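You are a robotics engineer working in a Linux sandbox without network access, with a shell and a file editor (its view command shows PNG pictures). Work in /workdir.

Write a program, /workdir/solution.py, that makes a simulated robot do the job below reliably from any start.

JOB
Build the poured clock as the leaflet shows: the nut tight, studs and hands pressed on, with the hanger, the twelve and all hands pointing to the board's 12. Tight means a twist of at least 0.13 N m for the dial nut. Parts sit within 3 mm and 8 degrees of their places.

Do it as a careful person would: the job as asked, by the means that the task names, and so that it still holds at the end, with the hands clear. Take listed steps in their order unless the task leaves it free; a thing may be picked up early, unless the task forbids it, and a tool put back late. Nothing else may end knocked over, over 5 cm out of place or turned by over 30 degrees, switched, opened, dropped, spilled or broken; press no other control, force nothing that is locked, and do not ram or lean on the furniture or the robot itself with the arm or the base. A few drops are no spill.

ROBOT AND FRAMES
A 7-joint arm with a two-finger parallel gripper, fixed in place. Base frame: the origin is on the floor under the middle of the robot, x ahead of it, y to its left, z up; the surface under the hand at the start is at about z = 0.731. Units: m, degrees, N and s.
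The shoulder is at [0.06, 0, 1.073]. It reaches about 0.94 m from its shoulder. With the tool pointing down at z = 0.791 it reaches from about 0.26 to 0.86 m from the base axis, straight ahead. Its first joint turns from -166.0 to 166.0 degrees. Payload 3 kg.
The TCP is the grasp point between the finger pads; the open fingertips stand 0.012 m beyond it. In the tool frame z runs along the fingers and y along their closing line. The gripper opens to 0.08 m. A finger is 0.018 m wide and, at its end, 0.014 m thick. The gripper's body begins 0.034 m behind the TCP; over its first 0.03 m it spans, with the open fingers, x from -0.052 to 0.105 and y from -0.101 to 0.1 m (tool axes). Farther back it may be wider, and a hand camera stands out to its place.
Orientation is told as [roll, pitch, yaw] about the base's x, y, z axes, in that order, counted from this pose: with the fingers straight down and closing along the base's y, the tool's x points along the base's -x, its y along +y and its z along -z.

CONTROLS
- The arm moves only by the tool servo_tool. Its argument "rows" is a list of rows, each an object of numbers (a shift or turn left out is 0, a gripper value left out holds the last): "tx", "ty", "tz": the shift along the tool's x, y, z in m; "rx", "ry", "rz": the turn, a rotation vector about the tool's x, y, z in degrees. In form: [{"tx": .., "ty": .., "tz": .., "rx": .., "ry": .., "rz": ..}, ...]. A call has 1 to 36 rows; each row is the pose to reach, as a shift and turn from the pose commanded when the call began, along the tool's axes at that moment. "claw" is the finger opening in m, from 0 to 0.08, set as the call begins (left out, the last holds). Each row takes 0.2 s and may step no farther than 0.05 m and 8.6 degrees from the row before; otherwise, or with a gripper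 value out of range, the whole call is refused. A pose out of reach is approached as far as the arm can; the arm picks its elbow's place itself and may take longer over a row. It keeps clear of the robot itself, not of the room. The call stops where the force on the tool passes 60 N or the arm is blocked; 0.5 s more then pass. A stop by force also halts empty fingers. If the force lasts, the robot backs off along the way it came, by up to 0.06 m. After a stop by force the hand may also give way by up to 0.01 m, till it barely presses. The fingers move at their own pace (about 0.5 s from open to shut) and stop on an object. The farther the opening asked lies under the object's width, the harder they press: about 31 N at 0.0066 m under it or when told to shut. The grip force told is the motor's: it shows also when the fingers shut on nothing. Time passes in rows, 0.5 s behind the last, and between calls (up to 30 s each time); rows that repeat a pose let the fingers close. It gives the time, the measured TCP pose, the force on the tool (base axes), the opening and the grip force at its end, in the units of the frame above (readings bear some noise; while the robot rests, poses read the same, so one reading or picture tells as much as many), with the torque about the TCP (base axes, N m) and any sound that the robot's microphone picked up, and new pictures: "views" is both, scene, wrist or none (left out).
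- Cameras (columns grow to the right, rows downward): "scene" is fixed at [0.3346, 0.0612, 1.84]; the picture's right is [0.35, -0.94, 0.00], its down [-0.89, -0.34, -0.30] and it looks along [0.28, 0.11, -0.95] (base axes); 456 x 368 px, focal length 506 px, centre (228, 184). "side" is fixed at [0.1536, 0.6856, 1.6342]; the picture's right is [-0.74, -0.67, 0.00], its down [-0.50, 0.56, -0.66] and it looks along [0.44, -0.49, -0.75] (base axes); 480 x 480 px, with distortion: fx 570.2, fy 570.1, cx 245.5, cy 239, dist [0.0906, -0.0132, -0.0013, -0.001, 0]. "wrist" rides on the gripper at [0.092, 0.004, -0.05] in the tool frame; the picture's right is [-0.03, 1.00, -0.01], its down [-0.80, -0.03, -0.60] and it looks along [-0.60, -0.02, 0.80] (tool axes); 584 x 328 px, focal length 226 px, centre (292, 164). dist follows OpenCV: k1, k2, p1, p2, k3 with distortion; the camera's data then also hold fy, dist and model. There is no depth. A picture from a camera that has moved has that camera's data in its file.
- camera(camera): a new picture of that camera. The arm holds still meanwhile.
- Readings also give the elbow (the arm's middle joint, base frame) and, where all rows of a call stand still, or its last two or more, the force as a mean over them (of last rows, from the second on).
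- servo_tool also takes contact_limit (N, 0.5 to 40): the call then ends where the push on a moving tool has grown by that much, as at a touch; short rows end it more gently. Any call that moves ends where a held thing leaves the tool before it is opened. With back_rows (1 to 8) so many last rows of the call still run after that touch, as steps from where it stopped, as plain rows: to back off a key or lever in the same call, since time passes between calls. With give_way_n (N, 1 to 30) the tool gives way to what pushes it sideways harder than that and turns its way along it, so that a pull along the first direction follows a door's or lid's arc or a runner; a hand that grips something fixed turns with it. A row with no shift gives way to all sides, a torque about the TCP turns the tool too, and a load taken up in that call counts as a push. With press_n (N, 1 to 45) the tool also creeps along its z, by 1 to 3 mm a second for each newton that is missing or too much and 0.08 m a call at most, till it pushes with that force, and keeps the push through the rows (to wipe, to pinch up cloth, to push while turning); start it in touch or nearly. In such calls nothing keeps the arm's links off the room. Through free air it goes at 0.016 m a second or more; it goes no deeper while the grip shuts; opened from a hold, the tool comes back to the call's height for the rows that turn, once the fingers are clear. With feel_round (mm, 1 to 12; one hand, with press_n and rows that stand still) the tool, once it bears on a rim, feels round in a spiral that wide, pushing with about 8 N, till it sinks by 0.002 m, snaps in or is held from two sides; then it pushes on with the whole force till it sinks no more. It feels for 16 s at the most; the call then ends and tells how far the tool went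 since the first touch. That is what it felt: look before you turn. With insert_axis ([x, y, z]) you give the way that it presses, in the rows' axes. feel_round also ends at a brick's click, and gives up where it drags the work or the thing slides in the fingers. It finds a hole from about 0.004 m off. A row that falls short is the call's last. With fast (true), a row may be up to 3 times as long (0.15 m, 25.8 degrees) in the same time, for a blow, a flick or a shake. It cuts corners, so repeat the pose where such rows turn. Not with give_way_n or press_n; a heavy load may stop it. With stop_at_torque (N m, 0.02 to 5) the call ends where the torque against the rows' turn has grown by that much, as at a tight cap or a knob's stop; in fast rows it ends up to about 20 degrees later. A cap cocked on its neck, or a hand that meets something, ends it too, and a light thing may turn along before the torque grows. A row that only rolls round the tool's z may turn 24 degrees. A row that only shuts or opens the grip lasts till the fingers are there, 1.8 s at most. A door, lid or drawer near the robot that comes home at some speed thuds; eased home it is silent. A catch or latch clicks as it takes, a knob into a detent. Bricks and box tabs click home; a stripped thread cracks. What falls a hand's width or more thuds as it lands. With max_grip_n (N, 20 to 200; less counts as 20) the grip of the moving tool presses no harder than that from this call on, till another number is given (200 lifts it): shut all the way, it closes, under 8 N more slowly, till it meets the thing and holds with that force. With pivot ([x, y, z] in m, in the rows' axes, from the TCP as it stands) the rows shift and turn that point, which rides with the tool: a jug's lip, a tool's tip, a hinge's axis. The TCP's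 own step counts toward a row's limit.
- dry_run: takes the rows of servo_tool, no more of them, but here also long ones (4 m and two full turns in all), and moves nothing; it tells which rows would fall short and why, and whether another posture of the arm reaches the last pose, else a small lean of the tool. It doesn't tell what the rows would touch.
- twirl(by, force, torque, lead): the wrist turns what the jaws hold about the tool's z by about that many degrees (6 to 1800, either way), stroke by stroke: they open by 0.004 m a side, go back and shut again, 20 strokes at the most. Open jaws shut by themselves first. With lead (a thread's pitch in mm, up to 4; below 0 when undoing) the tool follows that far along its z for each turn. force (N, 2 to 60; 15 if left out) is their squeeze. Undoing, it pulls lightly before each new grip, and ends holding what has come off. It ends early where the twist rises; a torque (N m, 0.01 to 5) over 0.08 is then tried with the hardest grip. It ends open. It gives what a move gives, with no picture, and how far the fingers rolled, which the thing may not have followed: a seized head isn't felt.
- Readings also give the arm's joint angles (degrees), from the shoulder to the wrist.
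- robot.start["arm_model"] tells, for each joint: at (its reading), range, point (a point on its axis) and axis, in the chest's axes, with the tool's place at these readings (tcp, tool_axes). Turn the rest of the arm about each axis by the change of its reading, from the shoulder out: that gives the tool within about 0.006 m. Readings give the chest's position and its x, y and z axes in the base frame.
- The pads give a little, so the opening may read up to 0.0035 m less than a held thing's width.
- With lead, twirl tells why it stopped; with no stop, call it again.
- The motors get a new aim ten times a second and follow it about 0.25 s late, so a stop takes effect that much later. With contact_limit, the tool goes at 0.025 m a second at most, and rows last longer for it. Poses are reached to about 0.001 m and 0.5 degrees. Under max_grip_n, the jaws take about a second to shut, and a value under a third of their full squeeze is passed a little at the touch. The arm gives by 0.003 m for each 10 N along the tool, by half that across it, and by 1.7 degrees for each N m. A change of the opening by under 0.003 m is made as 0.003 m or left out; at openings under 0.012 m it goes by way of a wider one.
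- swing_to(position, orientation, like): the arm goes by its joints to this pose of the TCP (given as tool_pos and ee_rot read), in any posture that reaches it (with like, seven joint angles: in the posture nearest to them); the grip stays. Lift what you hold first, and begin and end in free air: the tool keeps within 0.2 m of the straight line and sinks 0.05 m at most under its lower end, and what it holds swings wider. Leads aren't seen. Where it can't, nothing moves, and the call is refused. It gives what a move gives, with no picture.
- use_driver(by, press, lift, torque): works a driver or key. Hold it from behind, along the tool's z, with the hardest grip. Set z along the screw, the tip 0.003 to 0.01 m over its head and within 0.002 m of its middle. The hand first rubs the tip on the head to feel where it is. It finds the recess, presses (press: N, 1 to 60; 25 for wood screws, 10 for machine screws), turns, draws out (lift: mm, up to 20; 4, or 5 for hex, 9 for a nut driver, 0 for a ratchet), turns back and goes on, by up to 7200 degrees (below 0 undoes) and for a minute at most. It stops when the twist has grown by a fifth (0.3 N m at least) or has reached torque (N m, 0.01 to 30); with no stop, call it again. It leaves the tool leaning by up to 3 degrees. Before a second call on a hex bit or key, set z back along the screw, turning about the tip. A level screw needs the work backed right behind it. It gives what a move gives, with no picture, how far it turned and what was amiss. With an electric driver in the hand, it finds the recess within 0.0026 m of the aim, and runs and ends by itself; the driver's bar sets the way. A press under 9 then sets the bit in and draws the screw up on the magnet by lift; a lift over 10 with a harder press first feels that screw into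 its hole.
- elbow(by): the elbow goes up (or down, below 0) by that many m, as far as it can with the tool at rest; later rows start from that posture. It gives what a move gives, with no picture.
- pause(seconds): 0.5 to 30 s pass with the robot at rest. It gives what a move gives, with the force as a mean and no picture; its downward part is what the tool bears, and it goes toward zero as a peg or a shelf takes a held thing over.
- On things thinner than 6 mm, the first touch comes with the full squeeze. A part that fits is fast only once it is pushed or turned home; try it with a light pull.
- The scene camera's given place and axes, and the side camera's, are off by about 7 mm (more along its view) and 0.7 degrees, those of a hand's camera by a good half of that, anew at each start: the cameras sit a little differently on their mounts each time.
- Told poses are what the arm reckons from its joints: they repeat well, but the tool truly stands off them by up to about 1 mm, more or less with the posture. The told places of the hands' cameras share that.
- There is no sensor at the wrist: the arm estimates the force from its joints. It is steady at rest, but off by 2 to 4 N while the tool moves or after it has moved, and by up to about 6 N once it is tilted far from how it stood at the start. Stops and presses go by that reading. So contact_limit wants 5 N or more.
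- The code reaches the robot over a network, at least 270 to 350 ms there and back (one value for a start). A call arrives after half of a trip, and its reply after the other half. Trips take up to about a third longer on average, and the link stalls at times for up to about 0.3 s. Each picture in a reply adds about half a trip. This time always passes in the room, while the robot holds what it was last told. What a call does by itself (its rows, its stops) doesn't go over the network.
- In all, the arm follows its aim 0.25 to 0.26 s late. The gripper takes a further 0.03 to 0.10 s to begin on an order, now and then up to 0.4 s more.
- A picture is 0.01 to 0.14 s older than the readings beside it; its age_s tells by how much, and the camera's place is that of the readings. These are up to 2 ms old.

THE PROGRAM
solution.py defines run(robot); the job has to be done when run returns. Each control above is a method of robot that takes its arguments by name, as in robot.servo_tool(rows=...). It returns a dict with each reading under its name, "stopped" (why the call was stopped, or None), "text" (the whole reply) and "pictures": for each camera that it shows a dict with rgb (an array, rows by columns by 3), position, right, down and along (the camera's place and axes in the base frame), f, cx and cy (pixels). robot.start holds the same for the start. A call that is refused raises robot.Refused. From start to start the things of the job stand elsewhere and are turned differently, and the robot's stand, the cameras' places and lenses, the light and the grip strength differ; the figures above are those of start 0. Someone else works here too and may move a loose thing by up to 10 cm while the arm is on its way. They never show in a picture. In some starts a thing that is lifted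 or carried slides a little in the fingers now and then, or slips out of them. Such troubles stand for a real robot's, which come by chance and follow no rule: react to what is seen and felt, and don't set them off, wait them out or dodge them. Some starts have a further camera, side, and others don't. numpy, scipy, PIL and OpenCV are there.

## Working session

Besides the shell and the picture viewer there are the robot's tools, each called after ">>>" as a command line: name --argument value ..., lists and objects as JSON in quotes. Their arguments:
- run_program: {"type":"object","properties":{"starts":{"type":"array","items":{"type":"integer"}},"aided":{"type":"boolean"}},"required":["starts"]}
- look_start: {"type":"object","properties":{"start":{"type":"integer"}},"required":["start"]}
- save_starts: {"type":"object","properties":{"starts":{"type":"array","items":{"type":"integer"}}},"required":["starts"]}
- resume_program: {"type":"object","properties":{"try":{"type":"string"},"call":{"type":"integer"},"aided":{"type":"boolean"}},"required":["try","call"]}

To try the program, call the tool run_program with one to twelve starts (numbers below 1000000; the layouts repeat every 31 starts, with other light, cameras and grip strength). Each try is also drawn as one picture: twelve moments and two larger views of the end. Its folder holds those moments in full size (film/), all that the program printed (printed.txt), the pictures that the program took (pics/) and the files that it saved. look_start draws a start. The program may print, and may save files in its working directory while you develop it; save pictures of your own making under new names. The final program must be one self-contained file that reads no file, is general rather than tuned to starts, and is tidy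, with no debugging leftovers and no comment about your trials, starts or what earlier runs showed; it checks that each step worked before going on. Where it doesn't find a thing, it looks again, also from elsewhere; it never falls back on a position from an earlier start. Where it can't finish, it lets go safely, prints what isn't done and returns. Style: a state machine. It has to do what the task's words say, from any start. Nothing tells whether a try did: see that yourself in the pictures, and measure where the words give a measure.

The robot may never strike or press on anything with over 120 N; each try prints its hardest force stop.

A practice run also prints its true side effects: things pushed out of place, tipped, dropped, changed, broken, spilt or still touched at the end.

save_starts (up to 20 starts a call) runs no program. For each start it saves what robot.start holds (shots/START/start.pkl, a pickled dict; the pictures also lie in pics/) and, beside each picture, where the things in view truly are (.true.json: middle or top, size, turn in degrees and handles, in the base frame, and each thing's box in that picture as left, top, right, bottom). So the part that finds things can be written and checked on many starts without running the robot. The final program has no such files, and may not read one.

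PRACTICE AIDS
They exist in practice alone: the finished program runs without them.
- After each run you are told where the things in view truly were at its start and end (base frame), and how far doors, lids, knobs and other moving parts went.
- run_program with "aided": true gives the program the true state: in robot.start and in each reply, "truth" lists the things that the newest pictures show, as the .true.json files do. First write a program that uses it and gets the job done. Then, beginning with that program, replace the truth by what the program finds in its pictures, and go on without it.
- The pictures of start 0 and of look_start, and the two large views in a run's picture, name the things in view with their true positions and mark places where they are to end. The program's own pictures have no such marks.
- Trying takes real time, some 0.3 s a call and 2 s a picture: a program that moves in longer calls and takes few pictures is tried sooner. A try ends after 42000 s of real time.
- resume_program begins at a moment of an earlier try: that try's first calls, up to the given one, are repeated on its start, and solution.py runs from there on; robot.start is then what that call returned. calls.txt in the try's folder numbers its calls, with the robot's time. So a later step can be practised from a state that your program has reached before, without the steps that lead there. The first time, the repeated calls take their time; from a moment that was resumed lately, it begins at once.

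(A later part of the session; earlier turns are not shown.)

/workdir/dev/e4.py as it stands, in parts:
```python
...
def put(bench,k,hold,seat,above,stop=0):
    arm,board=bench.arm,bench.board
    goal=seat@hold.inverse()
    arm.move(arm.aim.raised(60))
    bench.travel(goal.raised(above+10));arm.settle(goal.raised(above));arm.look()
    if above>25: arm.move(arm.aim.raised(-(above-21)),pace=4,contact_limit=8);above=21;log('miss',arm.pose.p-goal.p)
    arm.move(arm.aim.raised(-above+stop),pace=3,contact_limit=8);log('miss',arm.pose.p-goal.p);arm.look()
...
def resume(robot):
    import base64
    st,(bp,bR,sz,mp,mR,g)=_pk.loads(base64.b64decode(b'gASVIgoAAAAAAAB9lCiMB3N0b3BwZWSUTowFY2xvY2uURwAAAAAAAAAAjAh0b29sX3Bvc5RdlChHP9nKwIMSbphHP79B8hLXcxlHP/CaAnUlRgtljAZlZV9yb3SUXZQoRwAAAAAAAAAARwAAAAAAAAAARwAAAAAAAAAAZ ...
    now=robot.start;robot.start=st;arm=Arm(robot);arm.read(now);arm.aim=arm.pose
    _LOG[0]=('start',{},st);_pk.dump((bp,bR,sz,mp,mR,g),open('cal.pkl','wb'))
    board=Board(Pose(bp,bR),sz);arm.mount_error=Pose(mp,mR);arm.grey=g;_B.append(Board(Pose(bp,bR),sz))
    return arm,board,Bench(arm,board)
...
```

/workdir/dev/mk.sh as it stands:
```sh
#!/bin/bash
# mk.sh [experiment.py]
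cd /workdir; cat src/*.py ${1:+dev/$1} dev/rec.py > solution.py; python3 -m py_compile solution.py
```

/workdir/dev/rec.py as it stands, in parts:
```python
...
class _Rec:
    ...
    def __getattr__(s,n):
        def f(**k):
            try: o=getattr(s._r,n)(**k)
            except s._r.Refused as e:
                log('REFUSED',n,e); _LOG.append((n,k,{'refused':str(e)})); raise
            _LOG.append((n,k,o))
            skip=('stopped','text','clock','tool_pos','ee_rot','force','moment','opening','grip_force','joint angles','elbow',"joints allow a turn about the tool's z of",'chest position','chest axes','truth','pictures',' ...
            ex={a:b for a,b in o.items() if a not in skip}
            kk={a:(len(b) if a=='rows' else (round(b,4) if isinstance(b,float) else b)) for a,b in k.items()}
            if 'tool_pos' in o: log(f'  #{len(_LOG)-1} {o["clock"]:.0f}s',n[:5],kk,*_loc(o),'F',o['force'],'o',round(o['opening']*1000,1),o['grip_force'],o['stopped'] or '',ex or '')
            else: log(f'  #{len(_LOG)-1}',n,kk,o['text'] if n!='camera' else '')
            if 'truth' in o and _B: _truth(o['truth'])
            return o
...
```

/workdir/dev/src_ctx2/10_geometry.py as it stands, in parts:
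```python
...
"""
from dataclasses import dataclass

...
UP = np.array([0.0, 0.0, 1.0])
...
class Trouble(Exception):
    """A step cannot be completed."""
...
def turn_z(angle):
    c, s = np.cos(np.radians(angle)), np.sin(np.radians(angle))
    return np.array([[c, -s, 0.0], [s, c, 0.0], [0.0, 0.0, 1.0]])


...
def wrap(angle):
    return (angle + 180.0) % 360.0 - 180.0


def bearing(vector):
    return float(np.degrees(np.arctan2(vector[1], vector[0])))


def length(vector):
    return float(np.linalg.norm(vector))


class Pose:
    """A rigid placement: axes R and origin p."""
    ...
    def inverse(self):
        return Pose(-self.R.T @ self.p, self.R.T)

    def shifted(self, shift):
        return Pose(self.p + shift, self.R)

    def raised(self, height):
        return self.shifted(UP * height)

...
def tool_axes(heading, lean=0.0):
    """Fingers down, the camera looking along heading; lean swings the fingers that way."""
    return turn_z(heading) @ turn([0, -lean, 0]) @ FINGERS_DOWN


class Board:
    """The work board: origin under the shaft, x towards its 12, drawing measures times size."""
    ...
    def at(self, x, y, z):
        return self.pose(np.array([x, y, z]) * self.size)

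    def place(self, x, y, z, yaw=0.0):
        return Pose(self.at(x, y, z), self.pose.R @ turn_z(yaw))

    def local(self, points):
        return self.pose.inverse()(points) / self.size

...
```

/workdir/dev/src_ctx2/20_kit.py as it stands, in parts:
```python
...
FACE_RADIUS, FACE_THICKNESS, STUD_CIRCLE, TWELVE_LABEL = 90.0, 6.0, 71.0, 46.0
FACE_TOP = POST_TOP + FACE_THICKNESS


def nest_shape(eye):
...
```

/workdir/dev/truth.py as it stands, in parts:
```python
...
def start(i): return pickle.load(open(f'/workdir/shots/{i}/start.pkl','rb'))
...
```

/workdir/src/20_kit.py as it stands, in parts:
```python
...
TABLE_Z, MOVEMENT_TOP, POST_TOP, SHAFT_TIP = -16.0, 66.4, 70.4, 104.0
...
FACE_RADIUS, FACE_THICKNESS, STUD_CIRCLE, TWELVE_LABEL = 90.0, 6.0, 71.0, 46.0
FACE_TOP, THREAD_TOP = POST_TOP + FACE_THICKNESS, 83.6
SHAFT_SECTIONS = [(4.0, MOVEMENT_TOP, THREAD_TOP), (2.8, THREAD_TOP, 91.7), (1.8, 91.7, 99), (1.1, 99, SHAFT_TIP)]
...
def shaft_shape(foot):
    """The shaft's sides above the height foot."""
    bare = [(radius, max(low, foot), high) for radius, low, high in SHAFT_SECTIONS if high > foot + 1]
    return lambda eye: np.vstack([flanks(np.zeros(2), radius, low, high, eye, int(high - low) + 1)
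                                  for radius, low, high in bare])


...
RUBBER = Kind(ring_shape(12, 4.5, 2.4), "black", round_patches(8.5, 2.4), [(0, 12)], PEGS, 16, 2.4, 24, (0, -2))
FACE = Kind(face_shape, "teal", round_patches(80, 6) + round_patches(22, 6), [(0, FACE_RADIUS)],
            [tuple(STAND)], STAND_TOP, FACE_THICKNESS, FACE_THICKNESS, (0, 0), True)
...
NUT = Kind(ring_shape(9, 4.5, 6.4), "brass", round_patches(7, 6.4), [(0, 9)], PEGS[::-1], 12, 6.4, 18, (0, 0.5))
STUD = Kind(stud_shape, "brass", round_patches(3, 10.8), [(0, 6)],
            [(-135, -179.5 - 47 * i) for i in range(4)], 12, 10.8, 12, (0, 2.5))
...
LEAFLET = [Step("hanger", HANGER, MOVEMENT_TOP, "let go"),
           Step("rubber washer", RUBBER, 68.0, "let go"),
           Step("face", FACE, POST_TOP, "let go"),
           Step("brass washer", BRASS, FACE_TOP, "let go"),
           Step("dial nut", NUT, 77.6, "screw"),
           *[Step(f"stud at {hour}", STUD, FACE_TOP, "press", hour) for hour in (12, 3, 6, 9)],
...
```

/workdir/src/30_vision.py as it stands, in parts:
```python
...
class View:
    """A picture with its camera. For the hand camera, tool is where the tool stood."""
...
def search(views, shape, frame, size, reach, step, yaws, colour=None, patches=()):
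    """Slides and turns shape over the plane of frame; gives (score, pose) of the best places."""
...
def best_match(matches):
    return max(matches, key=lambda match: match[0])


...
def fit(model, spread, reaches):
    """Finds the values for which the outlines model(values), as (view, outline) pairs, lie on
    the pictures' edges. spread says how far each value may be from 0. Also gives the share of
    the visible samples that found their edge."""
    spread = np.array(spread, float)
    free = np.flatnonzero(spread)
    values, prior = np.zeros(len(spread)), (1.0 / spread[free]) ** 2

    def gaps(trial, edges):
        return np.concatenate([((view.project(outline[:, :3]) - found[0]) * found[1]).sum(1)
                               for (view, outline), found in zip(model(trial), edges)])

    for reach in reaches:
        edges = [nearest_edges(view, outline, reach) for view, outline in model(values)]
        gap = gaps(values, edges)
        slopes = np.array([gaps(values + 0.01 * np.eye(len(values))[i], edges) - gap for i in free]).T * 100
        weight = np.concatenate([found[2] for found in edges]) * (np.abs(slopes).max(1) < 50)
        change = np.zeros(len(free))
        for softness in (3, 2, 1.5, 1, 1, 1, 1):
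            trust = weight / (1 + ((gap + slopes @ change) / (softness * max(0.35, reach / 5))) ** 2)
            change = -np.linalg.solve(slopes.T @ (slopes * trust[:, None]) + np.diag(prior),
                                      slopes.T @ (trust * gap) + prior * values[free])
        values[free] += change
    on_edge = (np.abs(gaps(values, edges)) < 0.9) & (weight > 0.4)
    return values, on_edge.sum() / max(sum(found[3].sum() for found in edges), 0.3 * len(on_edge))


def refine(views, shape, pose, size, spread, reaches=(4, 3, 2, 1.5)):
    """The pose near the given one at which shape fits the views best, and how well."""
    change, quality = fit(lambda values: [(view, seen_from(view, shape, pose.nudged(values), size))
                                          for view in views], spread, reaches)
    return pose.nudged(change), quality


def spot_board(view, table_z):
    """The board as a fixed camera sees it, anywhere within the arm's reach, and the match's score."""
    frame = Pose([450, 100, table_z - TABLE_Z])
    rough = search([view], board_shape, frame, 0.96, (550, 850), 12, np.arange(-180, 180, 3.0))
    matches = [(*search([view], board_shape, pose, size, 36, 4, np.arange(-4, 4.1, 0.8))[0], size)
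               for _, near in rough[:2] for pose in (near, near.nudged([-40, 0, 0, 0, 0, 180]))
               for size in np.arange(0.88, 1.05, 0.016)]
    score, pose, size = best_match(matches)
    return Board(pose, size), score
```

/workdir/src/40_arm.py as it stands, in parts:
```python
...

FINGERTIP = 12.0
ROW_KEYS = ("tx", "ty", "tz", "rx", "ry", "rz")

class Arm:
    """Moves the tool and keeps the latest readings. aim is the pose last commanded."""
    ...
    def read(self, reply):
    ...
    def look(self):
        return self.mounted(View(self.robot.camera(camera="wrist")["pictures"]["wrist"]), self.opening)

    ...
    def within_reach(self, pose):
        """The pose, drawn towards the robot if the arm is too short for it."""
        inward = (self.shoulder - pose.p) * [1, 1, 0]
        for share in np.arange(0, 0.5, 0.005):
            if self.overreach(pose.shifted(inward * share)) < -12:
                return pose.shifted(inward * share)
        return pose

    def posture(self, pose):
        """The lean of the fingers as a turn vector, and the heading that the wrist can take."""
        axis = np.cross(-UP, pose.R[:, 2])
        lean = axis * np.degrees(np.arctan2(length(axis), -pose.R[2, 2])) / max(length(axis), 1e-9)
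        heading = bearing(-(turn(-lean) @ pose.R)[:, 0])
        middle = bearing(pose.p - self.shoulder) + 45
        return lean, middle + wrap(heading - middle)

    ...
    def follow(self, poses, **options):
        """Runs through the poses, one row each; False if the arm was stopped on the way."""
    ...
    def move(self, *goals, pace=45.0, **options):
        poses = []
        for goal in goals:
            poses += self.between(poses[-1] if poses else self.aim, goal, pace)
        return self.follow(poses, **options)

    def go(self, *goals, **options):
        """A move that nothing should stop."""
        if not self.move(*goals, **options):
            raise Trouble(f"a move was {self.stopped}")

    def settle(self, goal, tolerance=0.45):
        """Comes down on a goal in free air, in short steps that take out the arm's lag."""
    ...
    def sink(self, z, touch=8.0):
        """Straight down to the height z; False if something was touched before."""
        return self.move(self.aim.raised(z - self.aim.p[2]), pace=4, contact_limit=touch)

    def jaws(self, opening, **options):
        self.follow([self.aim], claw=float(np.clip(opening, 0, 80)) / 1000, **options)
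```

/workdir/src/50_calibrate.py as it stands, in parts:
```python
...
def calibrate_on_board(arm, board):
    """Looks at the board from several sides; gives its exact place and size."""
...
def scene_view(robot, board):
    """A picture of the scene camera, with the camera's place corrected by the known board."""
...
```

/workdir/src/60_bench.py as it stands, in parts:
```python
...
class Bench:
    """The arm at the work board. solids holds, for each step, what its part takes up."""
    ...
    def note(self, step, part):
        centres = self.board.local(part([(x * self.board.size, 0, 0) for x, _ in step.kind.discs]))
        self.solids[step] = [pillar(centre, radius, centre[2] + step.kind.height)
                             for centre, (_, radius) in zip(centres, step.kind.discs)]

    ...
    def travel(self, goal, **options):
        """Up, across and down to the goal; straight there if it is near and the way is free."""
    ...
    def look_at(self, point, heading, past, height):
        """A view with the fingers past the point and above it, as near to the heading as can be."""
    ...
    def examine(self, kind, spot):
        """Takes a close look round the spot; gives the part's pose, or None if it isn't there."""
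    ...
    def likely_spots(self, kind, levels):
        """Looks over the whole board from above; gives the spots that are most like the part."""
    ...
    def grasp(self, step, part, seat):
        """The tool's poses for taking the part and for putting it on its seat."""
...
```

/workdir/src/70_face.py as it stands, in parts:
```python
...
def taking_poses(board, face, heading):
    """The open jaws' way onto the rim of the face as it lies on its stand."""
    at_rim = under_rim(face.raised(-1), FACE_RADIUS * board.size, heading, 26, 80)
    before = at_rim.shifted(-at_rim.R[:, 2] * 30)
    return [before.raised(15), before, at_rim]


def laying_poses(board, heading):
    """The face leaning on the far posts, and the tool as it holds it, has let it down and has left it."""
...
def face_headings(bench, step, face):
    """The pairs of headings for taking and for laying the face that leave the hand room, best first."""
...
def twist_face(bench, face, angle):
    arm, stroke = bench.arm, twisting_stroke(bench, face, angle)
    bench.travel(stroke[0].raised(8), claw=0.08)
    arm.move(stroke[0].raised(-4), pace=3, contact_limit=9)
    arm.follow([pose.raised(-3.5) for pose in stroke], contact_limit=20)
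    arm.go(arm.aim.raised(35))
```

```bash
cd /workdir && cat > src/80_job.py <<'E'


# ---------------------------------------------------------------- what the states share

class Job:
    """What is known about the work so far."""

    def __init__(self, robot):
        self.robot, self.arm = robot, Arm(robot)
        self.bench = None
        self.to_do = list(LEAFLET)
        self.visits = Counter()     # how often each state has run for the present step
        self.part = None            # where the present step's part was last seen lying
        self.view = None            # the view in which it was seen
        self.hold = None            # its pose in the tool's frame while it is held
        self.put = None             # the tool's pose for putting it on its seat
        self.face = None            # the face's pose once it is on the shaft

    @property
    def step(self):
        return self.to_do[0]

    @property
    def board(self):
        return self.bench.board

    def seat(self, step=None):
        step = step or self.step
        if step.kind is STUD:
            return self.face @ Pose(turn_z(-30 * step.hour) @ [STUD_CIRCLE, 0, FACE_THICKNESS] * self.board.size)
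        return self.board.place(0, 0, step.seat_z)

    def askew(self, pose):
        """How far a part points away from the board's 12."""
        return wrap(pose.yaw - self.board.pose.yaw)

    def gripping(self):
        return -3.5 < self.arm.opening - self.step.kind.width * self.board.size < 1.5

    def sight_clock(self):
        """Looks at the clock from two sides and brings the places of shaft and face up to date."""
        board, size = self.board, self.board.size
        views = [self.bench.look_at(board.at(0, 0, FACE_TOP), heading, 15, 75) for heading in (0, 90)]
        if self.face is None:
            shape, guess = nest_shape, board.pose
        else:
            shape, guess = face_shape, board.place(0, 0, POST_TOP)
        _, seen = search(views, shape, guess, size, 14, 1, [0] if self.face is None else np.arange(-30, 31, 2.0))[0]
        seen, quality = refine(views, shape, seen, size, [3, 3, 0.2, 0, 0, 3])
        shaft, shaft_quality = refine(views, shaft_shape(min(self.step.seat_z + self.step.kind.height, 93)),
                                      board.pose.shifted((seen.p - board.pose.p) * [1, 1, 0]), size,
                                      [0.5, 0.5, 0, 0, 0, 0], (2, 1.5, 1.5))
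        trace("sight", quality, board.local(seen.p), self.askew(seen), "shaft", shaft_quality, board.local(shaft.p))
        if quality < 0.45:
            raise Trouble("the clock does not look as it should")
        if self.face is None:
            board.pose = Pose(shaft.p, seen.R)
        else:
            board.pose, self.face = shaft, seen
        return views

    def see_in_hand(self):
        """Where the picture shows the held part, in the tool's frame."""
        kind, view = self.step.kind, self.arm.look()
        seen, quality = refine([view], kind.shape, view.tool @ self.hold, self.board.size,
                               [3, 0.5, 0, 0, 0, 5 * kind.pointed], (5, 4, 3, 2))
        trace("in hand", quality, (self.hold.inverse() @ view.tool.inverse() @ seen).p, (self.hold.inverse() @ view.tool.inverse() @ seen).yaw)
        return view.tool.inverse() @ seen
E
cat > src/85_states.py <<'E'


# ---------------------------------------------------------------- states: finding and fetching

def survey(job):
    """Finds the board. Each further attempt moves the arm elsewhere and asks every camera."""
    arm, pictures = job.arm, job.robot.start["pictures"]
    attempt = job.visits["survey"] - 1
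    if attempt:
        aside = (55, -55, 0)[attempt % 3]
        arm.go(Pose(arm.shoulder + turn_z(aside) @ [400, 0, 40], tool_axes(aside)))
        pictures = {name: job.robot.camera(camera=name)["pictures"][name] for name in pictures}
    score, board = best_match(spot_board(View(pictures[name]), arm.shoulder[2] - SHOULDER_OVER_TABLE)
                              for name in (pictures if attempt else ["scene"]))
    trace("board", score)
    if score < 0.35:
        raise Trouble("the work board is not in sight")
    job.bench = Bench(arm, calibrate_on_board(arm, board))
    trace(job)
    return "find"


def find(job):
    """Looks where the part was last seen, then on the rests for it, then over the whole board."""
    bench, step, kind = job.bench, job.step, job.step.kind

    def spots():
        if job.part is not None:
            yield job.part
        yield from (job.board.place(*rest, kind.rest_z) for rest in step.rests)
        yield from bench.likely_spots(kind, {kind.rest_z, 0, TABLE_Z})[:6]

    job.arm.jaws(60)
    for spot in spots():
        found = bench.examine(kind, spot)
        if found:
            job.part, job.view = found
            bench.note(step, job.part)
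            return "turn face" if kind is FACE else "grip"
    raise Trouble("it is nowhere to be seen")


def grip(job):
    arm, bench, kind, size = job.arm, job.bench, job.step.kind, job.board.size
    take, job.put = bench.grasp(job.step, job.part, job.seat())
    bench.travel(take.raised(25))
    view = arm.look()
    part, _ = refine([job.view, view], kind.shape, job.part, size, [3, 3, 0.3, 0, 0, 5 * kind.pointed])
    _, quality = refine([view], kind.shape, part, size, [0.3, 0.3, 0, 0, 0, 0], (2,))
    trace("before grip", quality, part.p - job.part.p, take.tilt)
    if quality < 0.45 or length(part.p - job.part.p) > 2:
        raise Trouble("it is no longer where it was")
    take = take.shifted(part.p - job.part.p)
    job.part = part if kind.pointed else Pose(part.p, turn_z(take.yaw))
    arm.jaws(kind.width + 12)
    arm.settle(take.raised(kind.height + 3))
    if not arm.sink(take.p[2]) and arm.pose.p[2] > take.p[2] + 1.5:
        raise Trouble("the fingers met something on their way down")
    arm.jaws(kind.width * size - 0.5 if kind is RUBBER else 0)
    if not job.gripping():
        raise Trouble("the jaws did not close on it")
    job.hold = arm.pose.inverse() @ job.part
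    trace("hold", job.hold.p, arm.opening - kind.width * size, arm.reply["grip_force"])
    job.hold.p[1] = 0
    job.see_in_hand()
    arm.go(arm.aim.raised(25), pace=10)
    return "carry"


def carry(job):
    """Brings the part over its seat and makes sure that it is still in the jaws."""
    arm, seat = job.arm, job.seat()
    above = 12 if job.step.kind is STUD else job.board.at(0, 0, SHAFT_TIP + 6)[2] - seat.p[2]
    job.put = job.put.shifted(seat.p - job.put(job.hold.p))
    job.bench.travel(job.put.raised(above + 10))
    arm.settle(job.put.raised(above))
    if not job.gripping():
        raise Trouble("it has slipped out of the jaws")
    job.see_in_hand()
    return "lower"


# ---------------------------------------------------------------- states: fitting

def lower(job):
    """Lowers the part over the shaft or into its hole, and feels round where it catches on an edge."""
    arm, step = job.arm, job.step
    home = job.put.p[2] + (THREAD_TOP - step.seat_z) * job.board.size * (step.kind is NUT)
    end, slack = (2.5, 4.5) if step.fixing == "let go" else (-3.0, 2.7)
    for _ in range(4):
        arm.sink(home + end, touch=6)
        trace("lowered", arm.pose.p - job.put.p, arm.pose.p[2] - home, arm.force, arm.sounds)
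        if arm.pose.p[2] < home + slack or "snap" in arm.sounds:
            return step.fixing
        arm.follow([arm.aim] * 2, press_n=7, feel_round=3, insert_axis=list(map(float, -UP @ arm.aim.R)))
        trace("felt", arm.pose.p - job.put.p, arm.stopped)
    raise Trouble("it does not go down on its seat")


def screw(job):
    """Runs the nut down in strokes until the twist has stopped three strokes in a row."""
    arm, shaft = job.arm, job.board.pose.p
    first = bearing(shaft - arm.shoulder) + 185
    top, turned, stops = arm.pose.p[2] - 0.4, 0.0, 0

    def tool(angle):
        sunk = min((turned + angle) / 360 * THREAD_PITCH, NUT_TRAVEL - 0.4) * job.board.size
        return Pose([*shaft[:2], top - sunk], tool_axes(first - angle))

    while stops < 3:
        beyond = turned - 360 * NUT_TRAVEL / THREAD_PITCH
        if beyond > 1200:
            raise Trouble("it does not come tight")
        arm.jaws(NUT.width + 10)
        arm.go(tool(0), tool(0))
        arm.jaws(0)
        if not job.gripping():
            raise Trouble("it is not on the thread")
        angles = np.arange(20, (280 if beyond < -200 else 140) + 1, 20)
        through = arm.follow([tool(angle) for angle in angles], stop_at_torque=TIGHT if beyond < 600 else 0.75 * TIGHT)
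        stops = 0 if through else stops + 1
        turned += (first - arm.posture(arm.pose)[1]) % 360 if through else first - arm.posture(arm.pose)[1]
        trace("stroke", round(turned), stops, arm.reply["moment"][2], arm.force)
    return "let go"


def press(job):
    """Pushes a little harder at a time until the part snaps home, giving way to any push from the side."""
    arm = job.arm
    most = 44 if job.step.kind is STUD else 20
    for _ in range(30):
        load = arm.force - job.free_force
        trace("press", arm.pose.p - job.put.p, load, arm.sounds)
        if "snap" in arm.sounds:
            return "let go"
        if load[2] > most or arm.pose.p[2] < job.put.p[2] - 4:
            break
        arm.follow([arm.aim.shifted([*np.clip(load[:2] / 8, -0.6, 0.6), -1.5])] * 2)
    raise Trouble("it does not snap home")


def let_go(job):
    arm = job.arm
    if arm.pose.p[2] > arm.aim.p[2] + 2:
        arm.move(Pose(arm.pose.p, arm.aim.R), pace=5)
    arm.jaws(job.step.kind.width + 8)
    job.hold, job.part = None, None
    arm.go(arm.aim.raised(45), pace=15)
    arm.jaws(60)
    return "check"


def check(job):
    """Sees whether the part sits on its seat."""
    step, kind = job.step, job.step.kind
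    views = job.sight_clock()
    seat = job.seat()
    part, quality = refine(views, kind.shape, seat, job.board.size, [1, 1, 2, 0, 0, 5 * kind.pointed])
    trace("check", quality, part.p - seat.p, job.askew(part))
    return "next step"


def next_step(job):
    job.bench.note(job.step, job.seat())
    print(f"{job.to_do.pop(0).name}: done")
    job.visits.clear()
    job.part = None
    return "find" if job.to_do else "finish"


# ---------------------------------------------------------------- states: the face

def turn_face(job):
    """Turns the face on its stand until the hand can both take it and lay it with the twelve ahead."""
    pairs = face_headings(job.bench, job.step, job.part)
    turns = [wrap(take - lay - job.askew(job.part)) for take, lay in pairs]
    for (take, _), angle in zip(pairs, turns):
        if abs(angle) <= 1:
            job.heading = take
            return "grip face"
    twist_face(job.bench, job.part, turns[0])
    return "find"


def grip_face(job):
    arm = job.arm
    over, before, at_rim = taking_poses(job.board, job.part, job.heading)
    arm.go(arm.within_reach(arm.aim.raised(40)), over.raised(75), over, pace=30, claw=0.08)
    arm.go(before, at_rim, pace=5, contact_limit=10)
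    arm.jaws(0)
    if not job.gripping():
        raise Trouble("the jaws did not close on its rim")
    arm.go(at_rim.raised(20), pace=5)
    arm.go(at_rim.raised(90), pace=15)
    return "lay face"


def lay_face(job):
    """Threads the face over the shaft, leans it on the far posts and lets its near side down."""
    arm, board = job.arm, job.board
    leaning, (holding, down, away) = laying_poses(board, job.heading - job.askew(job.part))
    arm.go(holding.raised(70), holding.raised(28), pace=20)
    arm.settle(holding.raised(19))
    seen, quality = refine([scene_view(job.robot, board)], face_shape, leaning.raised(19), board.size, [4, 4, 0, 0, 0, 3])
    miss = (seen.p - leaning.p) * [1, 1, 0]
    trace("face in hand", quality, miss @ turn_z(job.heading - job.askew(job.part)), job.askew(seen) - job.askew(leaning), arm.opening)
    if quality > 0.4:
        arm.go(arm.aim.shifted(-miss))
    arm.sink(holding.p[2])
    trace("face down", arm.pose.p - holding.p, arm.force)
    if arm.pose.p[2] > holding.p[2] + 9:
        raise Trouble("its hole does not go over the shaft")
    for opening in (30, 55, 80):
        arm.jaws(opening)
    arm.go(down, pace=3)
    arm.go(away, pace=8)
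    arm.go(away.raised(80))
    job.face = job.seat()
    return "check"


# ---------------------------------------------------------------- states: setbacks and the end

def recover(job):
    return "finish"


def finish(job):
    arm = job.arm
    arm.move(arm.within_reach(arm.aim.raised(100)))
    if job.to_do:
        print("Not done:", ", ".join(step.name for step in job.to_do))
    return None


STATES = {"survey": survey, "find": find, "grip": grip, "carry": carry, "lower": lower, "screw": screw,
          "press": press, "let go": let_go, "check": check, "next step": next_step,
          "turn face": turn_face, "grip face": grip_face, "lay face": lay_face,
          "recover": recover, "finish": finish}


def run(robot):
    job, state = Job(robot), "survey"
    job, state = trace.resume(job, state)
    while state:
        job.visits[state] += 1
        trace(job, state)
        try:
            state = STATES[state](job)
        except (Trouble, robot.Refused) as trouble:
            print(f"{job.step.name}, {state}: {trouble}")
            trace("TROUBLE", state, trouble)
            state = "recover"
E
python3 - <<'E'
def sub(path,a,b):
    t=open(path).read(); assert t.count(a)==1,(path,a,t.count(a)); open(path,'w').write(t.replace(a,b))
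sub('/workdir/src/10_geometry.py','from dataclasses import dataclass','from collections import Counter\nfrom dataclasses import dataclass')
sub('/workdir/src/20_kit.py','FACE_TOP, THREAD_TOP = POST_TOP + FACE_THICKNESS, 83.6','FACE_TOP = POST_TOP + FACE_THICKNESS\nTHREAD_TOP, THREAD_PITCH, NUT_TRAVEL = 83.6, 1.0, 6.0\nTIGHT = 0.25  # N m: the 0.13 asked for, and room for the noise of the arm\'s torque reading')
sub('/workdir/src/30_vision.py','return Board(pose, size), score','return score, Board(pose, size)')
sub('/workdir/src/30_vision.py',"""The board as a fixed camera sees it, anywhere within the arm's reach, and the match's score.""","""Seeks the board anywhere within the arm's reach; gives the match's score and the board.""")
sub('/workdir/src/40_arm.py','FINGERTIP = 12.0','FINGERTIP = 12.0\nSHOULDER_OVER_TABLE = 342.0  # roughly; the calibration measures the true height')
sub('/workdir/src/85_states.py','''    job.see_in_hand()
    return "lower"''','''    job.see_in_hand()
    job.free_force, arm.sounds = arm.force, ""
    return "lower"''')
E
```

```text
(no output)
```

```bash
cd /workdir && df -h . | tail -1; du -sh runs; ls runs/016_start3/pics | head -5; ls runs/016_start3/pics/*.png | wc -l; cat > dev/rec.py <<'E'

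# ---- dev recorder
import pickle as _pk, traceback as _tb
_LOG=[]; _TXT=open('log.txt','w'); _SNAP=[]; _OFF=[0]
def log(*a): print(*[round(float(x),2) if isinstance(x,(float,np.floating)) else x for x in a],file=_TXT,flush=True)
np.set_printoptions(suppress=True,precision=1,linewidth=200)
_B=[];_LAST={}
def _truth(T):
    b=_B[-1];n=0
    for t in T:
        key=t['name']
        if 'centre' not in t: continue
        if key=='hour stud':
            c=np.array(t['centre']);key=None
            if any(k[0]=='S' and length(np.array(v[0])-c)<.0012 for k,v in _LAST.items()): continue
            key='S%d'%len(_LAST)
        v=(t['centre'],t['yaw'],t['tilt'])
        if _LAST.get(key)!=v:
            _LAST[key]=v; log('      T',t['name'],b.local(np.array(t['centre'])*1000).round(1),'yaw %.0f'%wrap(t['yaw']+90-b.pose.yaw),'tilt',t['tilt'],'z',((np.array(t['foot_top_z'])*1000-b.pose.p[2])/b.size).round(1))
def _loc(o):
    if not _B: return o['tool_pos'],o['ee_rot']
    b=_B[-1];return b.local(np.array(o['tool_pos'])*1000).round(1),np.round(np.array(o['ee_rot'])-[0,0,b.pose.yaw],1)
def _slim(o):
    o=dict(o);o['pictures']={c:{**p,'rgb':cv2.imencode('.png',np.asarray(p['rgb']))[1]} for c,p in (o.get('pictures') or {}).items()};return o
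class _Rec:
    def __init__(s,r): s._r=r; s.start=r.start; s.Refused=r.Refused; _LOG.append(('start',{},_slim(r.start)))
    def __getattr__(s,n):
        def f(**k):
            try: o=getattr(s._r,n)(**k)
            except s._r.Refused as e:
                log('REFUSED',n,e); raise
            _LOG.append((n,k,_slim(o)));i=len(_LOG)-1+_OFF[0]
            skip=('stopped','text','clock','tool_pos','ee_rot','force','moment','opening','grip_force','joint angles','elbow',"joints allow a turn about the tool's z of",'chest position','chest axes','truth','pictures','taken','mean force')
            ex={a:b for a,b in o.items() if a not in skip}
            kk={a:(len(b) if a=='rows' else (round(b,4) if isinstance(b,float) else b)) for a,b in k.items() if a!='insert_axis'}
            if 'tool_pos' in o: log(f'  #{i} {o["clock"]:.0f}s',n[:5],kk,*_loc(o),'F',o['force'],'o',round(o['opening']*1000,1),o['grip_force'],o['stopped'] or '',ex or '')
            else: log(f'  #{i}',n,kk,o['text'] if n!='camera' else '')
            if 'truth' in o and _B: _truth(o['truth'])
            return o
        return f
def _enc(x):
    if isinstance(x,Pose): return ('@P',x.p,x.R)
    if isinstance(x,Board): return ('@B',_enc(x.pose),x.size)
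    if isinstance(x,Step): return ('@S',LEAFLET.index(x))
    if isinstance(x,View): return None
    if isinstance(x,Counter): return ('@C',dict(x))
    if isinstance(x,dict): return ('@D',[(_enc(k),_enc(v)) for k,v in x.items() if k not in('robot','arm','bench','reply')])
    if isinstance(x,(list,tuple)): return [_enc(v) for v in x]
    return x
def _dec(x):
    if isinstance(x,list): return [_dec(v) for v in x]
    if not isinstance(x,tuple): return x
    return {'@P':lambda:Pose(x[1],x[2]),'@B':lambda:Board(_dec(x[1]),x[2]),'@S':lambda:LEAFLET[x[1]],'@C':lambda:Counter(x[1]),'@D':lambda:{_dec(k):_dec(v) for k,v in x[1]}}[x[0]]()
def trace(*a):
    if not isinstance(a[0],Job): return log(' ',*a)
    job=a[0]
    if job.bench and not _B: _B.append(Board(job.board.pose,job.board.size))
    if len(a)>1:
        i=len(_LOG)-1+_OFF[0];log('==',i,job.step.name if job.to_do else '-',':',a[1])
        if job.bench: _SNAP.append((i,a[1],_enc(vars(job)),_enc(vars(job.arm)),_enc(vars(job.bench))))
def _restore(job,snap):
    job.bench=Bench.__new__(Bench);job.bench.arm=job.arm
    for o,d in zip((job,job.arm,job.bench),snap[2:]): vars(o).update(_dec(d))
def _resume(job,state):
    if not _RES: return job,state
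    _restore(job,_RES[1]);_OFF[0]=_RES[1][0];return job,_RES[1][1]
trace.resume=_resume
_RES=None
_run=run
def run(robot):
    r=_Rec(robot)
    if _RES: r.start={**_RES[0],'pictures':{c:{**p,'rgb':np.zeros((8,8,3),np.uint8)} for c,p in _RES[0]['pictures'].items()}};_LOG[0]=('start',{},_slim(r.start))
    try: _run(r)
    except Exception: log('TROUBLE CRASH',_tb.format_exc()); print(_tb.format_exc()[-600:])
    finally: _pk.dump((_LOG,_SNAP,_OFF[0]),open('log.pkl','wb')); _TXT.close()
E
cat > dev/res.py <<'E'
# res.py RUN CALL [state]: builds solution.py so that it resumes at the state that began at that call
import sys,pickle,base64,os,glob
d=glob.glob(f'/workdir/runs/{sys.argv[1]}')[0];n=int(sys.argv[2])
L,S,off=pickle.load(open(d+'/log.pkl','rb'))
st={k:v for k,v in L[0][2].items() if k not in('truth','text')};st['pictures']={c:{**p,'rgb':None} for c,p in st['pictures'].items()}
snap=list([s for s in S if s[0]==n][0])
if len(sys.argv)>3: snap[1]=sys.argv[3]
os.system('/workdir/dev/mk.sh '+os.environ.get('EXP',''))
open('/workdir/solution.py','a').write(f'\nimport base64\n_RES=_pk.loads(base64.b64decode({base64.b64encode(pickle.dumps((st,snap)))!r}))\n');print('resume',snap[:2])
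E
cat > dev/tr.sh <<'E'
#!/bin/bash
# tr.sh run [from] [to]: the program's own trace
awk -v a=${2:-0} -v b=${3:-99999} '/^  #/{n=substr($1,2)+0} /^==/{n=$2+0} n>=a&&n<=b' /workdir/runs/$1/log.txt | grep -vE '^  #|^      T' | sed -e "s/  */ /g; s/\[ /[/g; s/ \]/]/g" | tr '\n' ';' | sed -e 's/;== /\n/g' | cut -c1-${4:-420}; echo
E
chmod +x dev/tr.sh; dev/mk.sh
```

```text
/dev/vda        252G  2.0G   80G   3% /
409M	runs
000_scene.json
000_scene.png
000_side.json
000_side.png
000_wrist.json
47
```

>>> run_program --starts '[0,6]' --aided true

```text
start 0: the program ran to its end; ended at 535 s after 273 calls; force stops 0; side effects: clock stud1 is still touched; picture: runs/022_start0/film.png
truly, at the start (base frame, m): clock hanger middle [0.712, 0.405, 0.764], turned -60.0 degrees; rubber washer middle [0.623, 0.353, 0.763], turned -60.0 degrees; poured clock face middle [0.87, 0.022, 0.801], turned -56.0 degrees; brass washer middle [0.593, 0.401, 0.762], turned -64.0 degrees; dial nut middle [0.56, 0.317, 0.761], turned 118.0 degrees; hour stud middle [0.691, 0.019, 0.76], turned -50.0 degrees; hour stud middle [0.713, -0.019, 0.76], turned -127.0 degrees; hour stud middle [0.735, -0.058, 0.76], turned 94.0 degrees; hour stud middle [0.758, -0.096, 0.76], turned 160.0 degrees; hour hand middle [0.493, 0.41, 0.762], turned 126.0 degrees; minute hand middle [0.614, 0.482, 0.762], turned -59.0 degrees; second hand middle [0.524, 0.504, 0.764], turned -60.0 degrees
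truly, at the end (base frame, m): clock hanger middle [0.73, 0.246, 0.81], turned -67.0 degrees; rubber washer middle [0.622, 0.353, 0.763], turned -60.0 degrees; poured clock face middle [0.714, 0.239, 0.821], turned -66.0 degrees; brass washer middle [0.713, 0.239, 0.824], turned -71.0 degrees; dial nut middle [0.714, 0.238, 0.828], turned 129.0 degrees; hour stud middle [0.771, 0.266, 0.895], turned -49.0 degrees; hour stud middle [0.713, -0.019, 0.76], turned -127.0 degrees; hour stud middle [0.735, -0.058, 0.76], turned 94.0 degrees; hour stud middle [0.758, -0.096, 0.76], turned 160.0 degrees; hour hand middle [0.493, 0.41, 0.762], turned 126.0 degrees; minute hand middle [0.614, 0.482, 0.762], turned -59.0 degrees; second hand middle [0.524, 0.504, 0.764], turned -60.0 degrees; clock movement middle [0.714, 0.238, 0.827], turned -67.0 degrees; clock work board middle [0.699, 0.222, 0.772], turned -60.0 degrees; clock leaflet middle [0.924, 0.352, 0.864], turned -60.0 degrees
hanger: done
rubber washer: done
face: done
brass washer: done
dial nut: done
stud at 12, press: it does not snap home
Not done: stud at 12, stud at 3, stud at 6, stud at 9, hour hand, minute hand, second hand

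start 6: the program ran to its end; ended at 32 s after 14 calls; force stops 0; side effects: none; picture: runs/022_start6/film.png
truly, at the start (base frame, m): clock hanger middle [0.712, 0.541, 0.761], turned -51.0 degrees; rubber washer middle [0.63, 0.473, 0.759], turned -51.0 degrees; poured clock face middle [0.929, 0.178, 0.799], turned -61.0 degrees; brass washer middle [0.593, 0.517, 0.759], turned -54.0 degrees; dial nut middle [0.573, 0.427, 0.757], turned -55.0 degrees; hour stud middle [0.754, 0.148, 0.757], turned 65.0 degrees; hour stud middle [0.783, 0.112, 0.757], turned -122.0 degrees; hour stud middle [0.812, 0.077, 0.757], turned -119.0 degrees; hour stud middle [0.841, 0.042, 0.757], turned -9.0 degrees; hour hand middle [0.491, 0.508, 0.759], turned 115.0 degrees; minute hand middle [0.599, 0.599, 0.759], turned -37.0 degrees; second hand middle [0.496, 0.615, 0.761], turned -32.0 degrees; clock movement middle [0.744, 0.366, 0.817], turned -51.0 degrees
truly, at the end (base frame, m): clock hanger middle [0.712, 0.541, 0.761], turned -51.0 degrees; rubber washer middle [0.63, 0.473, 0.759], turned -51.0 degrees; poured clock face middle [0.929, 0.178, 0.799], turned -61.0 degrees; brass washer middle [0.593, 0.517, 0.759], turned -54.0 degrees; dial nut middle [0.573, 0.427, 0.757], turned -55.0 degrees; hour stud middle [0.754, 0.148, 0.757], turned 65.0 degrees; hour stud middle [0.783, 0.112, 0.757], turned -122.0 degrees; hour stud middle [0.812, 0.077, 0.757], turned -119.0 degrees; hour stud middle [0.841, 0.042, 0.757], turned -9.0 degrees; hour hand middle [0.491, 0.508, 0.759], turned 115.0 degrees; minute hand middle [0.599, 0.599, 0.759], turned -37.0 degrees; second hand middle [0.496, 0.615, 0.761], turned -32.0 degrees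; clock movement middle [0.744, 0.366, 0.817], turned -51.0 degrees; clock work board middle [0.729, 0.353, 0.769], turned -51.0 degrees; clock leaflet middle [0.931, 0.52, 0.86], turned -51.0 degrees
hanger, grip: it cannot be gripped where it lies
Not done: hanger, rubber washer, face, brass washer, dial nut, stud at 12, stud at 3, stud at 6, stud at 9, hour hand, minute hand, second hand
```

```bash
cd /workdir && dev/tr.sh 022_start0 0 9999 700; grep -nE 'T clock (movement|hanger)' runs/022_start0/log.txt | cut -c1-100 | sed 's/  */ /g' | tail -22
```

```text
== 0 hanger : survey; board 0.85; calibrated 0.94 0.95 [2. -0.4 4.9]
10 hanger : find; examine 1.03 0.95 [69.7 159.9 26.3] -0.03
13 hanger : grip; before grip 0.99 [-0. -0. 0.2] 176.0; hold [9.7 0.5 10.9] -0.97 30.3; in hand 0.7 [-0. 0. 0.] 1.17
23 hanger : carry; in hand 0.63 [-0.3 0. 0.] -0.44
28 hanger : lower; lowered [0.1 0. 2.9] 2.91 [1.1 1.2 -0.4] 
29 hanger : let go
32 hanger : check; sight 0.9 [-0.1 0.2 0.] -0.01 shaft 0.93 [-0. 0.6 0.]; check 0.87 [0.4 -0.5 -0.] 0.57
36 hanger : next step
36 rubber washer : find; examine 1.14 0.98 [-20.4 159.4 15.9] 0.0
39 rubber washer : grip; before grip 0.7 [0.2 0.1 -0.] 180.0; hold [0.5 0. 10.1] -0.37 0.0; in hand 0.51 [-1.3 0. -0.] 0.0
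49 rubber washer : carry; in hand 0.26 [2.5 -0. 0.] -0.0
54 rubber washer : lower; lowered [-0.5 -0. 2.4] 2.4 [0.6 0.2 1.] 
55 rubber washer : let go
58 rubber washer : check; sight 0.91 [-0.2 -0.6 -0.] 0.0 shaft 0.94 [-0. -0.8 0.]; check 0.54 [-0.1 -0.3 -1.3] 0.0
62 rubber washer : next step
62 face : find; examine 1.08 0.97 [30.9 -272.7 55.6] 3.58
65 face : turn face
69 face : find; examine 1.07 0.98 [31.5 -273. 55.5] 26.74
72 face : turn face
72 face : grip face
77 face : lay face; scene 0.86; face in hand 0.92 [-3.3 -0.6 0.] 0.59 5.8; face down [3.1 -1.6 -0.2] [0.6 5. -0.5]
90 face : check; sight 0.99 [0.1 0.1 70.1] 0.27 shaft 0.81 [0.2 0.1 0.]; check 0.99 [-0.1 -0.1 -0.4] 0.3
94 face : next step
94 brass washer : find; examine 1.11 0.87 [-21.5 220. 16.] 0.0
97 brass washer : grip; before grip 0.67 [0.2 0.1 0.1] 180.0; hold [-0.1 -0. 9.9] -1.28 31.2; in hand 0.74 [-0.3 0. 0.] -0.0
107 brass washer : carry; in hand 0.77 [-0.3 -0. -0.] -0.0
112 brass washer : lower; lowered [0.2 0.3 2.7] 2.7 [0.7 0.4 -0.3] 
113 brass washer : let go
116 brass washer : check; sight 0.96 [-0.4 0.2 70.2] 0.25 shaft 0.83 [-0.3 0.1 0.]; check 0.78 [0. 0.2 0.2] 0.0
120 brass washer : next step
120 dial nut : find; examine 1.14 0.86 [-96.3 160.5 12.] 0.0
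123 dial nut : grip; before grip 0.83 [0.1 -0.1 0.3] 180.0; hold [-0.1 -0. 12.4] -1.48 30.7; in hand 0.9 [-0.6 0.1 0.] -0.0
133 dial nut : carry; in hand 0.64 [-0.3 -0.1 0.] 0.0
138 dial nut : lower; lowered [0.1 -0.6 6.1] 0.41 [0.9 0.7 1.1] 
139 dial nut : screw; stroke 280 0 0.13 [0.9 -0.7 3.2]; stroke 560 0 0.05 [1.5 -0.4 0.]; stroke 840 0 -0.06 [2.2 -1.4 1.6]; stroke 1120 0 -0.01 [1.9 0.3 0.7]; stroke 1400 0 0.03 [0.5 -0.5 -0.6]; stroke 1680 0 0.07 [0.5 -0.8 0.5]; stroke 1960 0 0.15 [1.3 0.9 0.3]; stroke 2240 0 0.16 [2.6 -1.8 0.3]; stroke 2275 1 0.03 [1.3 0.8 -0.7]; stroke 2415 0 -0.08 [0.5 0.5 -0.6]; stroke 2555 0 0.03 [0. 0.7 0.3]; stroke 2695 0 0.05 [1.1 0.8 -0.5]; stroke 2836 0 0.09 [-0.3 1.6 -1.4]; stroke 2976 0 -0.04 [1. 0.7 -0.2]; stroke 3116 0 0.01 [2.3 0.6 -0.1]; stroke 3223 1 0.0 [1.3 1.3 -1.4]; stroke 3281 2 -0.09 [1.4 1.2 0.5]; stroke 3290 3 0.06 [1.4 1.2 -0.3]
226 dial nut : let go
229 dial nut : check; sight 0.98 [0.3 0.8 70.2] 1.54 shaft 0.69 [0.2 0.4 0.]; check 0.76 [-0.1 -0.3 0.3] 0.0
234 dial nut : next step
234 stud at 12 : find; examine 0.98 0.91 [-134.3 -180.3 12.] 0.0
237 stud at 12 : grip; before grip 0.76 [0.1 0. 0.1] 180.0; hold [-0.5 0.1 13.9] -1.19 31.3; in hand 0.92 [0.3 0. 0.] 0.0
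247 stud at 12 : carry; in hand 0.85 [0.4 0.1 0.] -0.0
252 stud at 12 : lower; lowered [-0.3 0.6 1.2] 1.18 [1.5 -0.7 0.3] 
253 stud at 12 : press; press [-0.3 0.6 1.2] [0.7 -1.8 0.5] ; press [-0.2 0.7 1.1] [0.4 -1.7 2.7] ; press [0.3 0.1 1.1] [-0.4 -1.2 5.8] ; press [0.3 0. 1.1] [0.7 -1.7 7.2] ; press [0.4 0. 0.9] [-0.5 -0.6 10.2] ; press [0.8 0.2 0.8] [0. -1.8 11.5] ; press [1.1 0.2 0.6] [0.4 -0.3 12.8] ; press [1.3 0.2 0.3] [-0.5 -0.6 15.8] ; press [1.5 0.3 -0.] [-1.1 -0.8 17.2] ; press [2.4 0.9 -2.5] [4.3 2.7 14.8] ; press [2.5 1. -2.7] [2. 1.5 16.9] ; press [2.5 1. -2.8] [0.4 0.9 20.3] ; press [2.5 1.1 -2.9] [-0.5 0.7 22.2] ; press [2.6 1.1 -2.9] [-1.2 0.6 23.9] ; press [2.7 1.1 -3.] [-1.6 -1.3 27.] ; press [2.8 1.1 -3.1] [-3.1 -0.1 28.9] ; press [2.8 1.1 -3.1] [-0.8 -0.9 31.4] ; press [2.9 1.2 -3.3] [-1.1 -
272 stud at 12 : recover
272 stud at 12 : finish;

547: T clock hanger [19.5 1.1 64.4] yaw -0 tilt 3 z [53.9 73.9]
551: T clock movement [ 1.1 0.8 82.4] yaw 1 tilt 3 z [ 55. 110.8]
554: T clock hanger [19. 0.1 70.8] yaw -0 tilt 13 z [55. 85.5]
559: T clock movement [ 4.4 0.1 91.8] yaw -0 tilt 13 z [ 59.2 124.5]
565: T clock movement [ 4.9 1. 92.9] yaw -0 tilt 13 z [ 60.2 125.6]
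568: T clock hanger [19. 0.1 71.8] yaw -0 tilt 14 z [56. 87.6]
572: T clock movement [ 4.9 1. 92.9] yaw -0 tilt 14 z [ 60.2 126.6]
575: T clock hanger [19. 0.1 71.8] yaw -0 tilt 15 z [56. 87.6]
580: T clock movement [ 4.9 1. 93.9] yaw -0 tilt 15 z [ 60.2 126.6]
585: T clock movement [ 5.8 0.5 93.9] yaw -0 tilt 15 z [ 61.3 127.7]
588: T clock hanger [19. 0.1 72.9] yaw -0 tilt 16 z [56. 89.7]
592: T clock movement [ 5.8 0.5 95. ] yaw -0 tilt 16 z [ 61.3 128.7]
595: T clock hanger [19. 0.1 72.9] yaw -0 tilt 17 z [56. 89.7]
599: T clock movement [ 5.8 0.5 96.1] yaw -0 tilt 17 z [ 62.3 129.8]
606: T clock hanger [19. 0.1 73.9] yaw -0 tilt 18 z [56. 91.8]
610: T clock movement [ 7.2 0.9 97.1] yaw -0 tilt 18 z [ 63.4 131.9]
613: T clock hanger [19. 0.1 75. ] yaw -0 tilt 20 z [57.1 93.9]
617: T clock movement [ 7.2 0.9 98.2] yaw -0 tilt 20 z [ 63.4 132.9]
620: T clock hanger [23.8 -6.3 83.4] yaw 7 tilt 34 z [ 58.1 108.7]
625: T clock movement [ 18.4 -9.3 108.7] yaw 7 tilt 34 z [ 68.7 148.7]
631: T clock hanger [21.2 6.1 67.6] yaw -7 tilt 4 z [58.1 77.1]
637: T clock movement [ 2.4 7.3 85.5] yaw -7 tilt 4 z [ 56. 114.]
```

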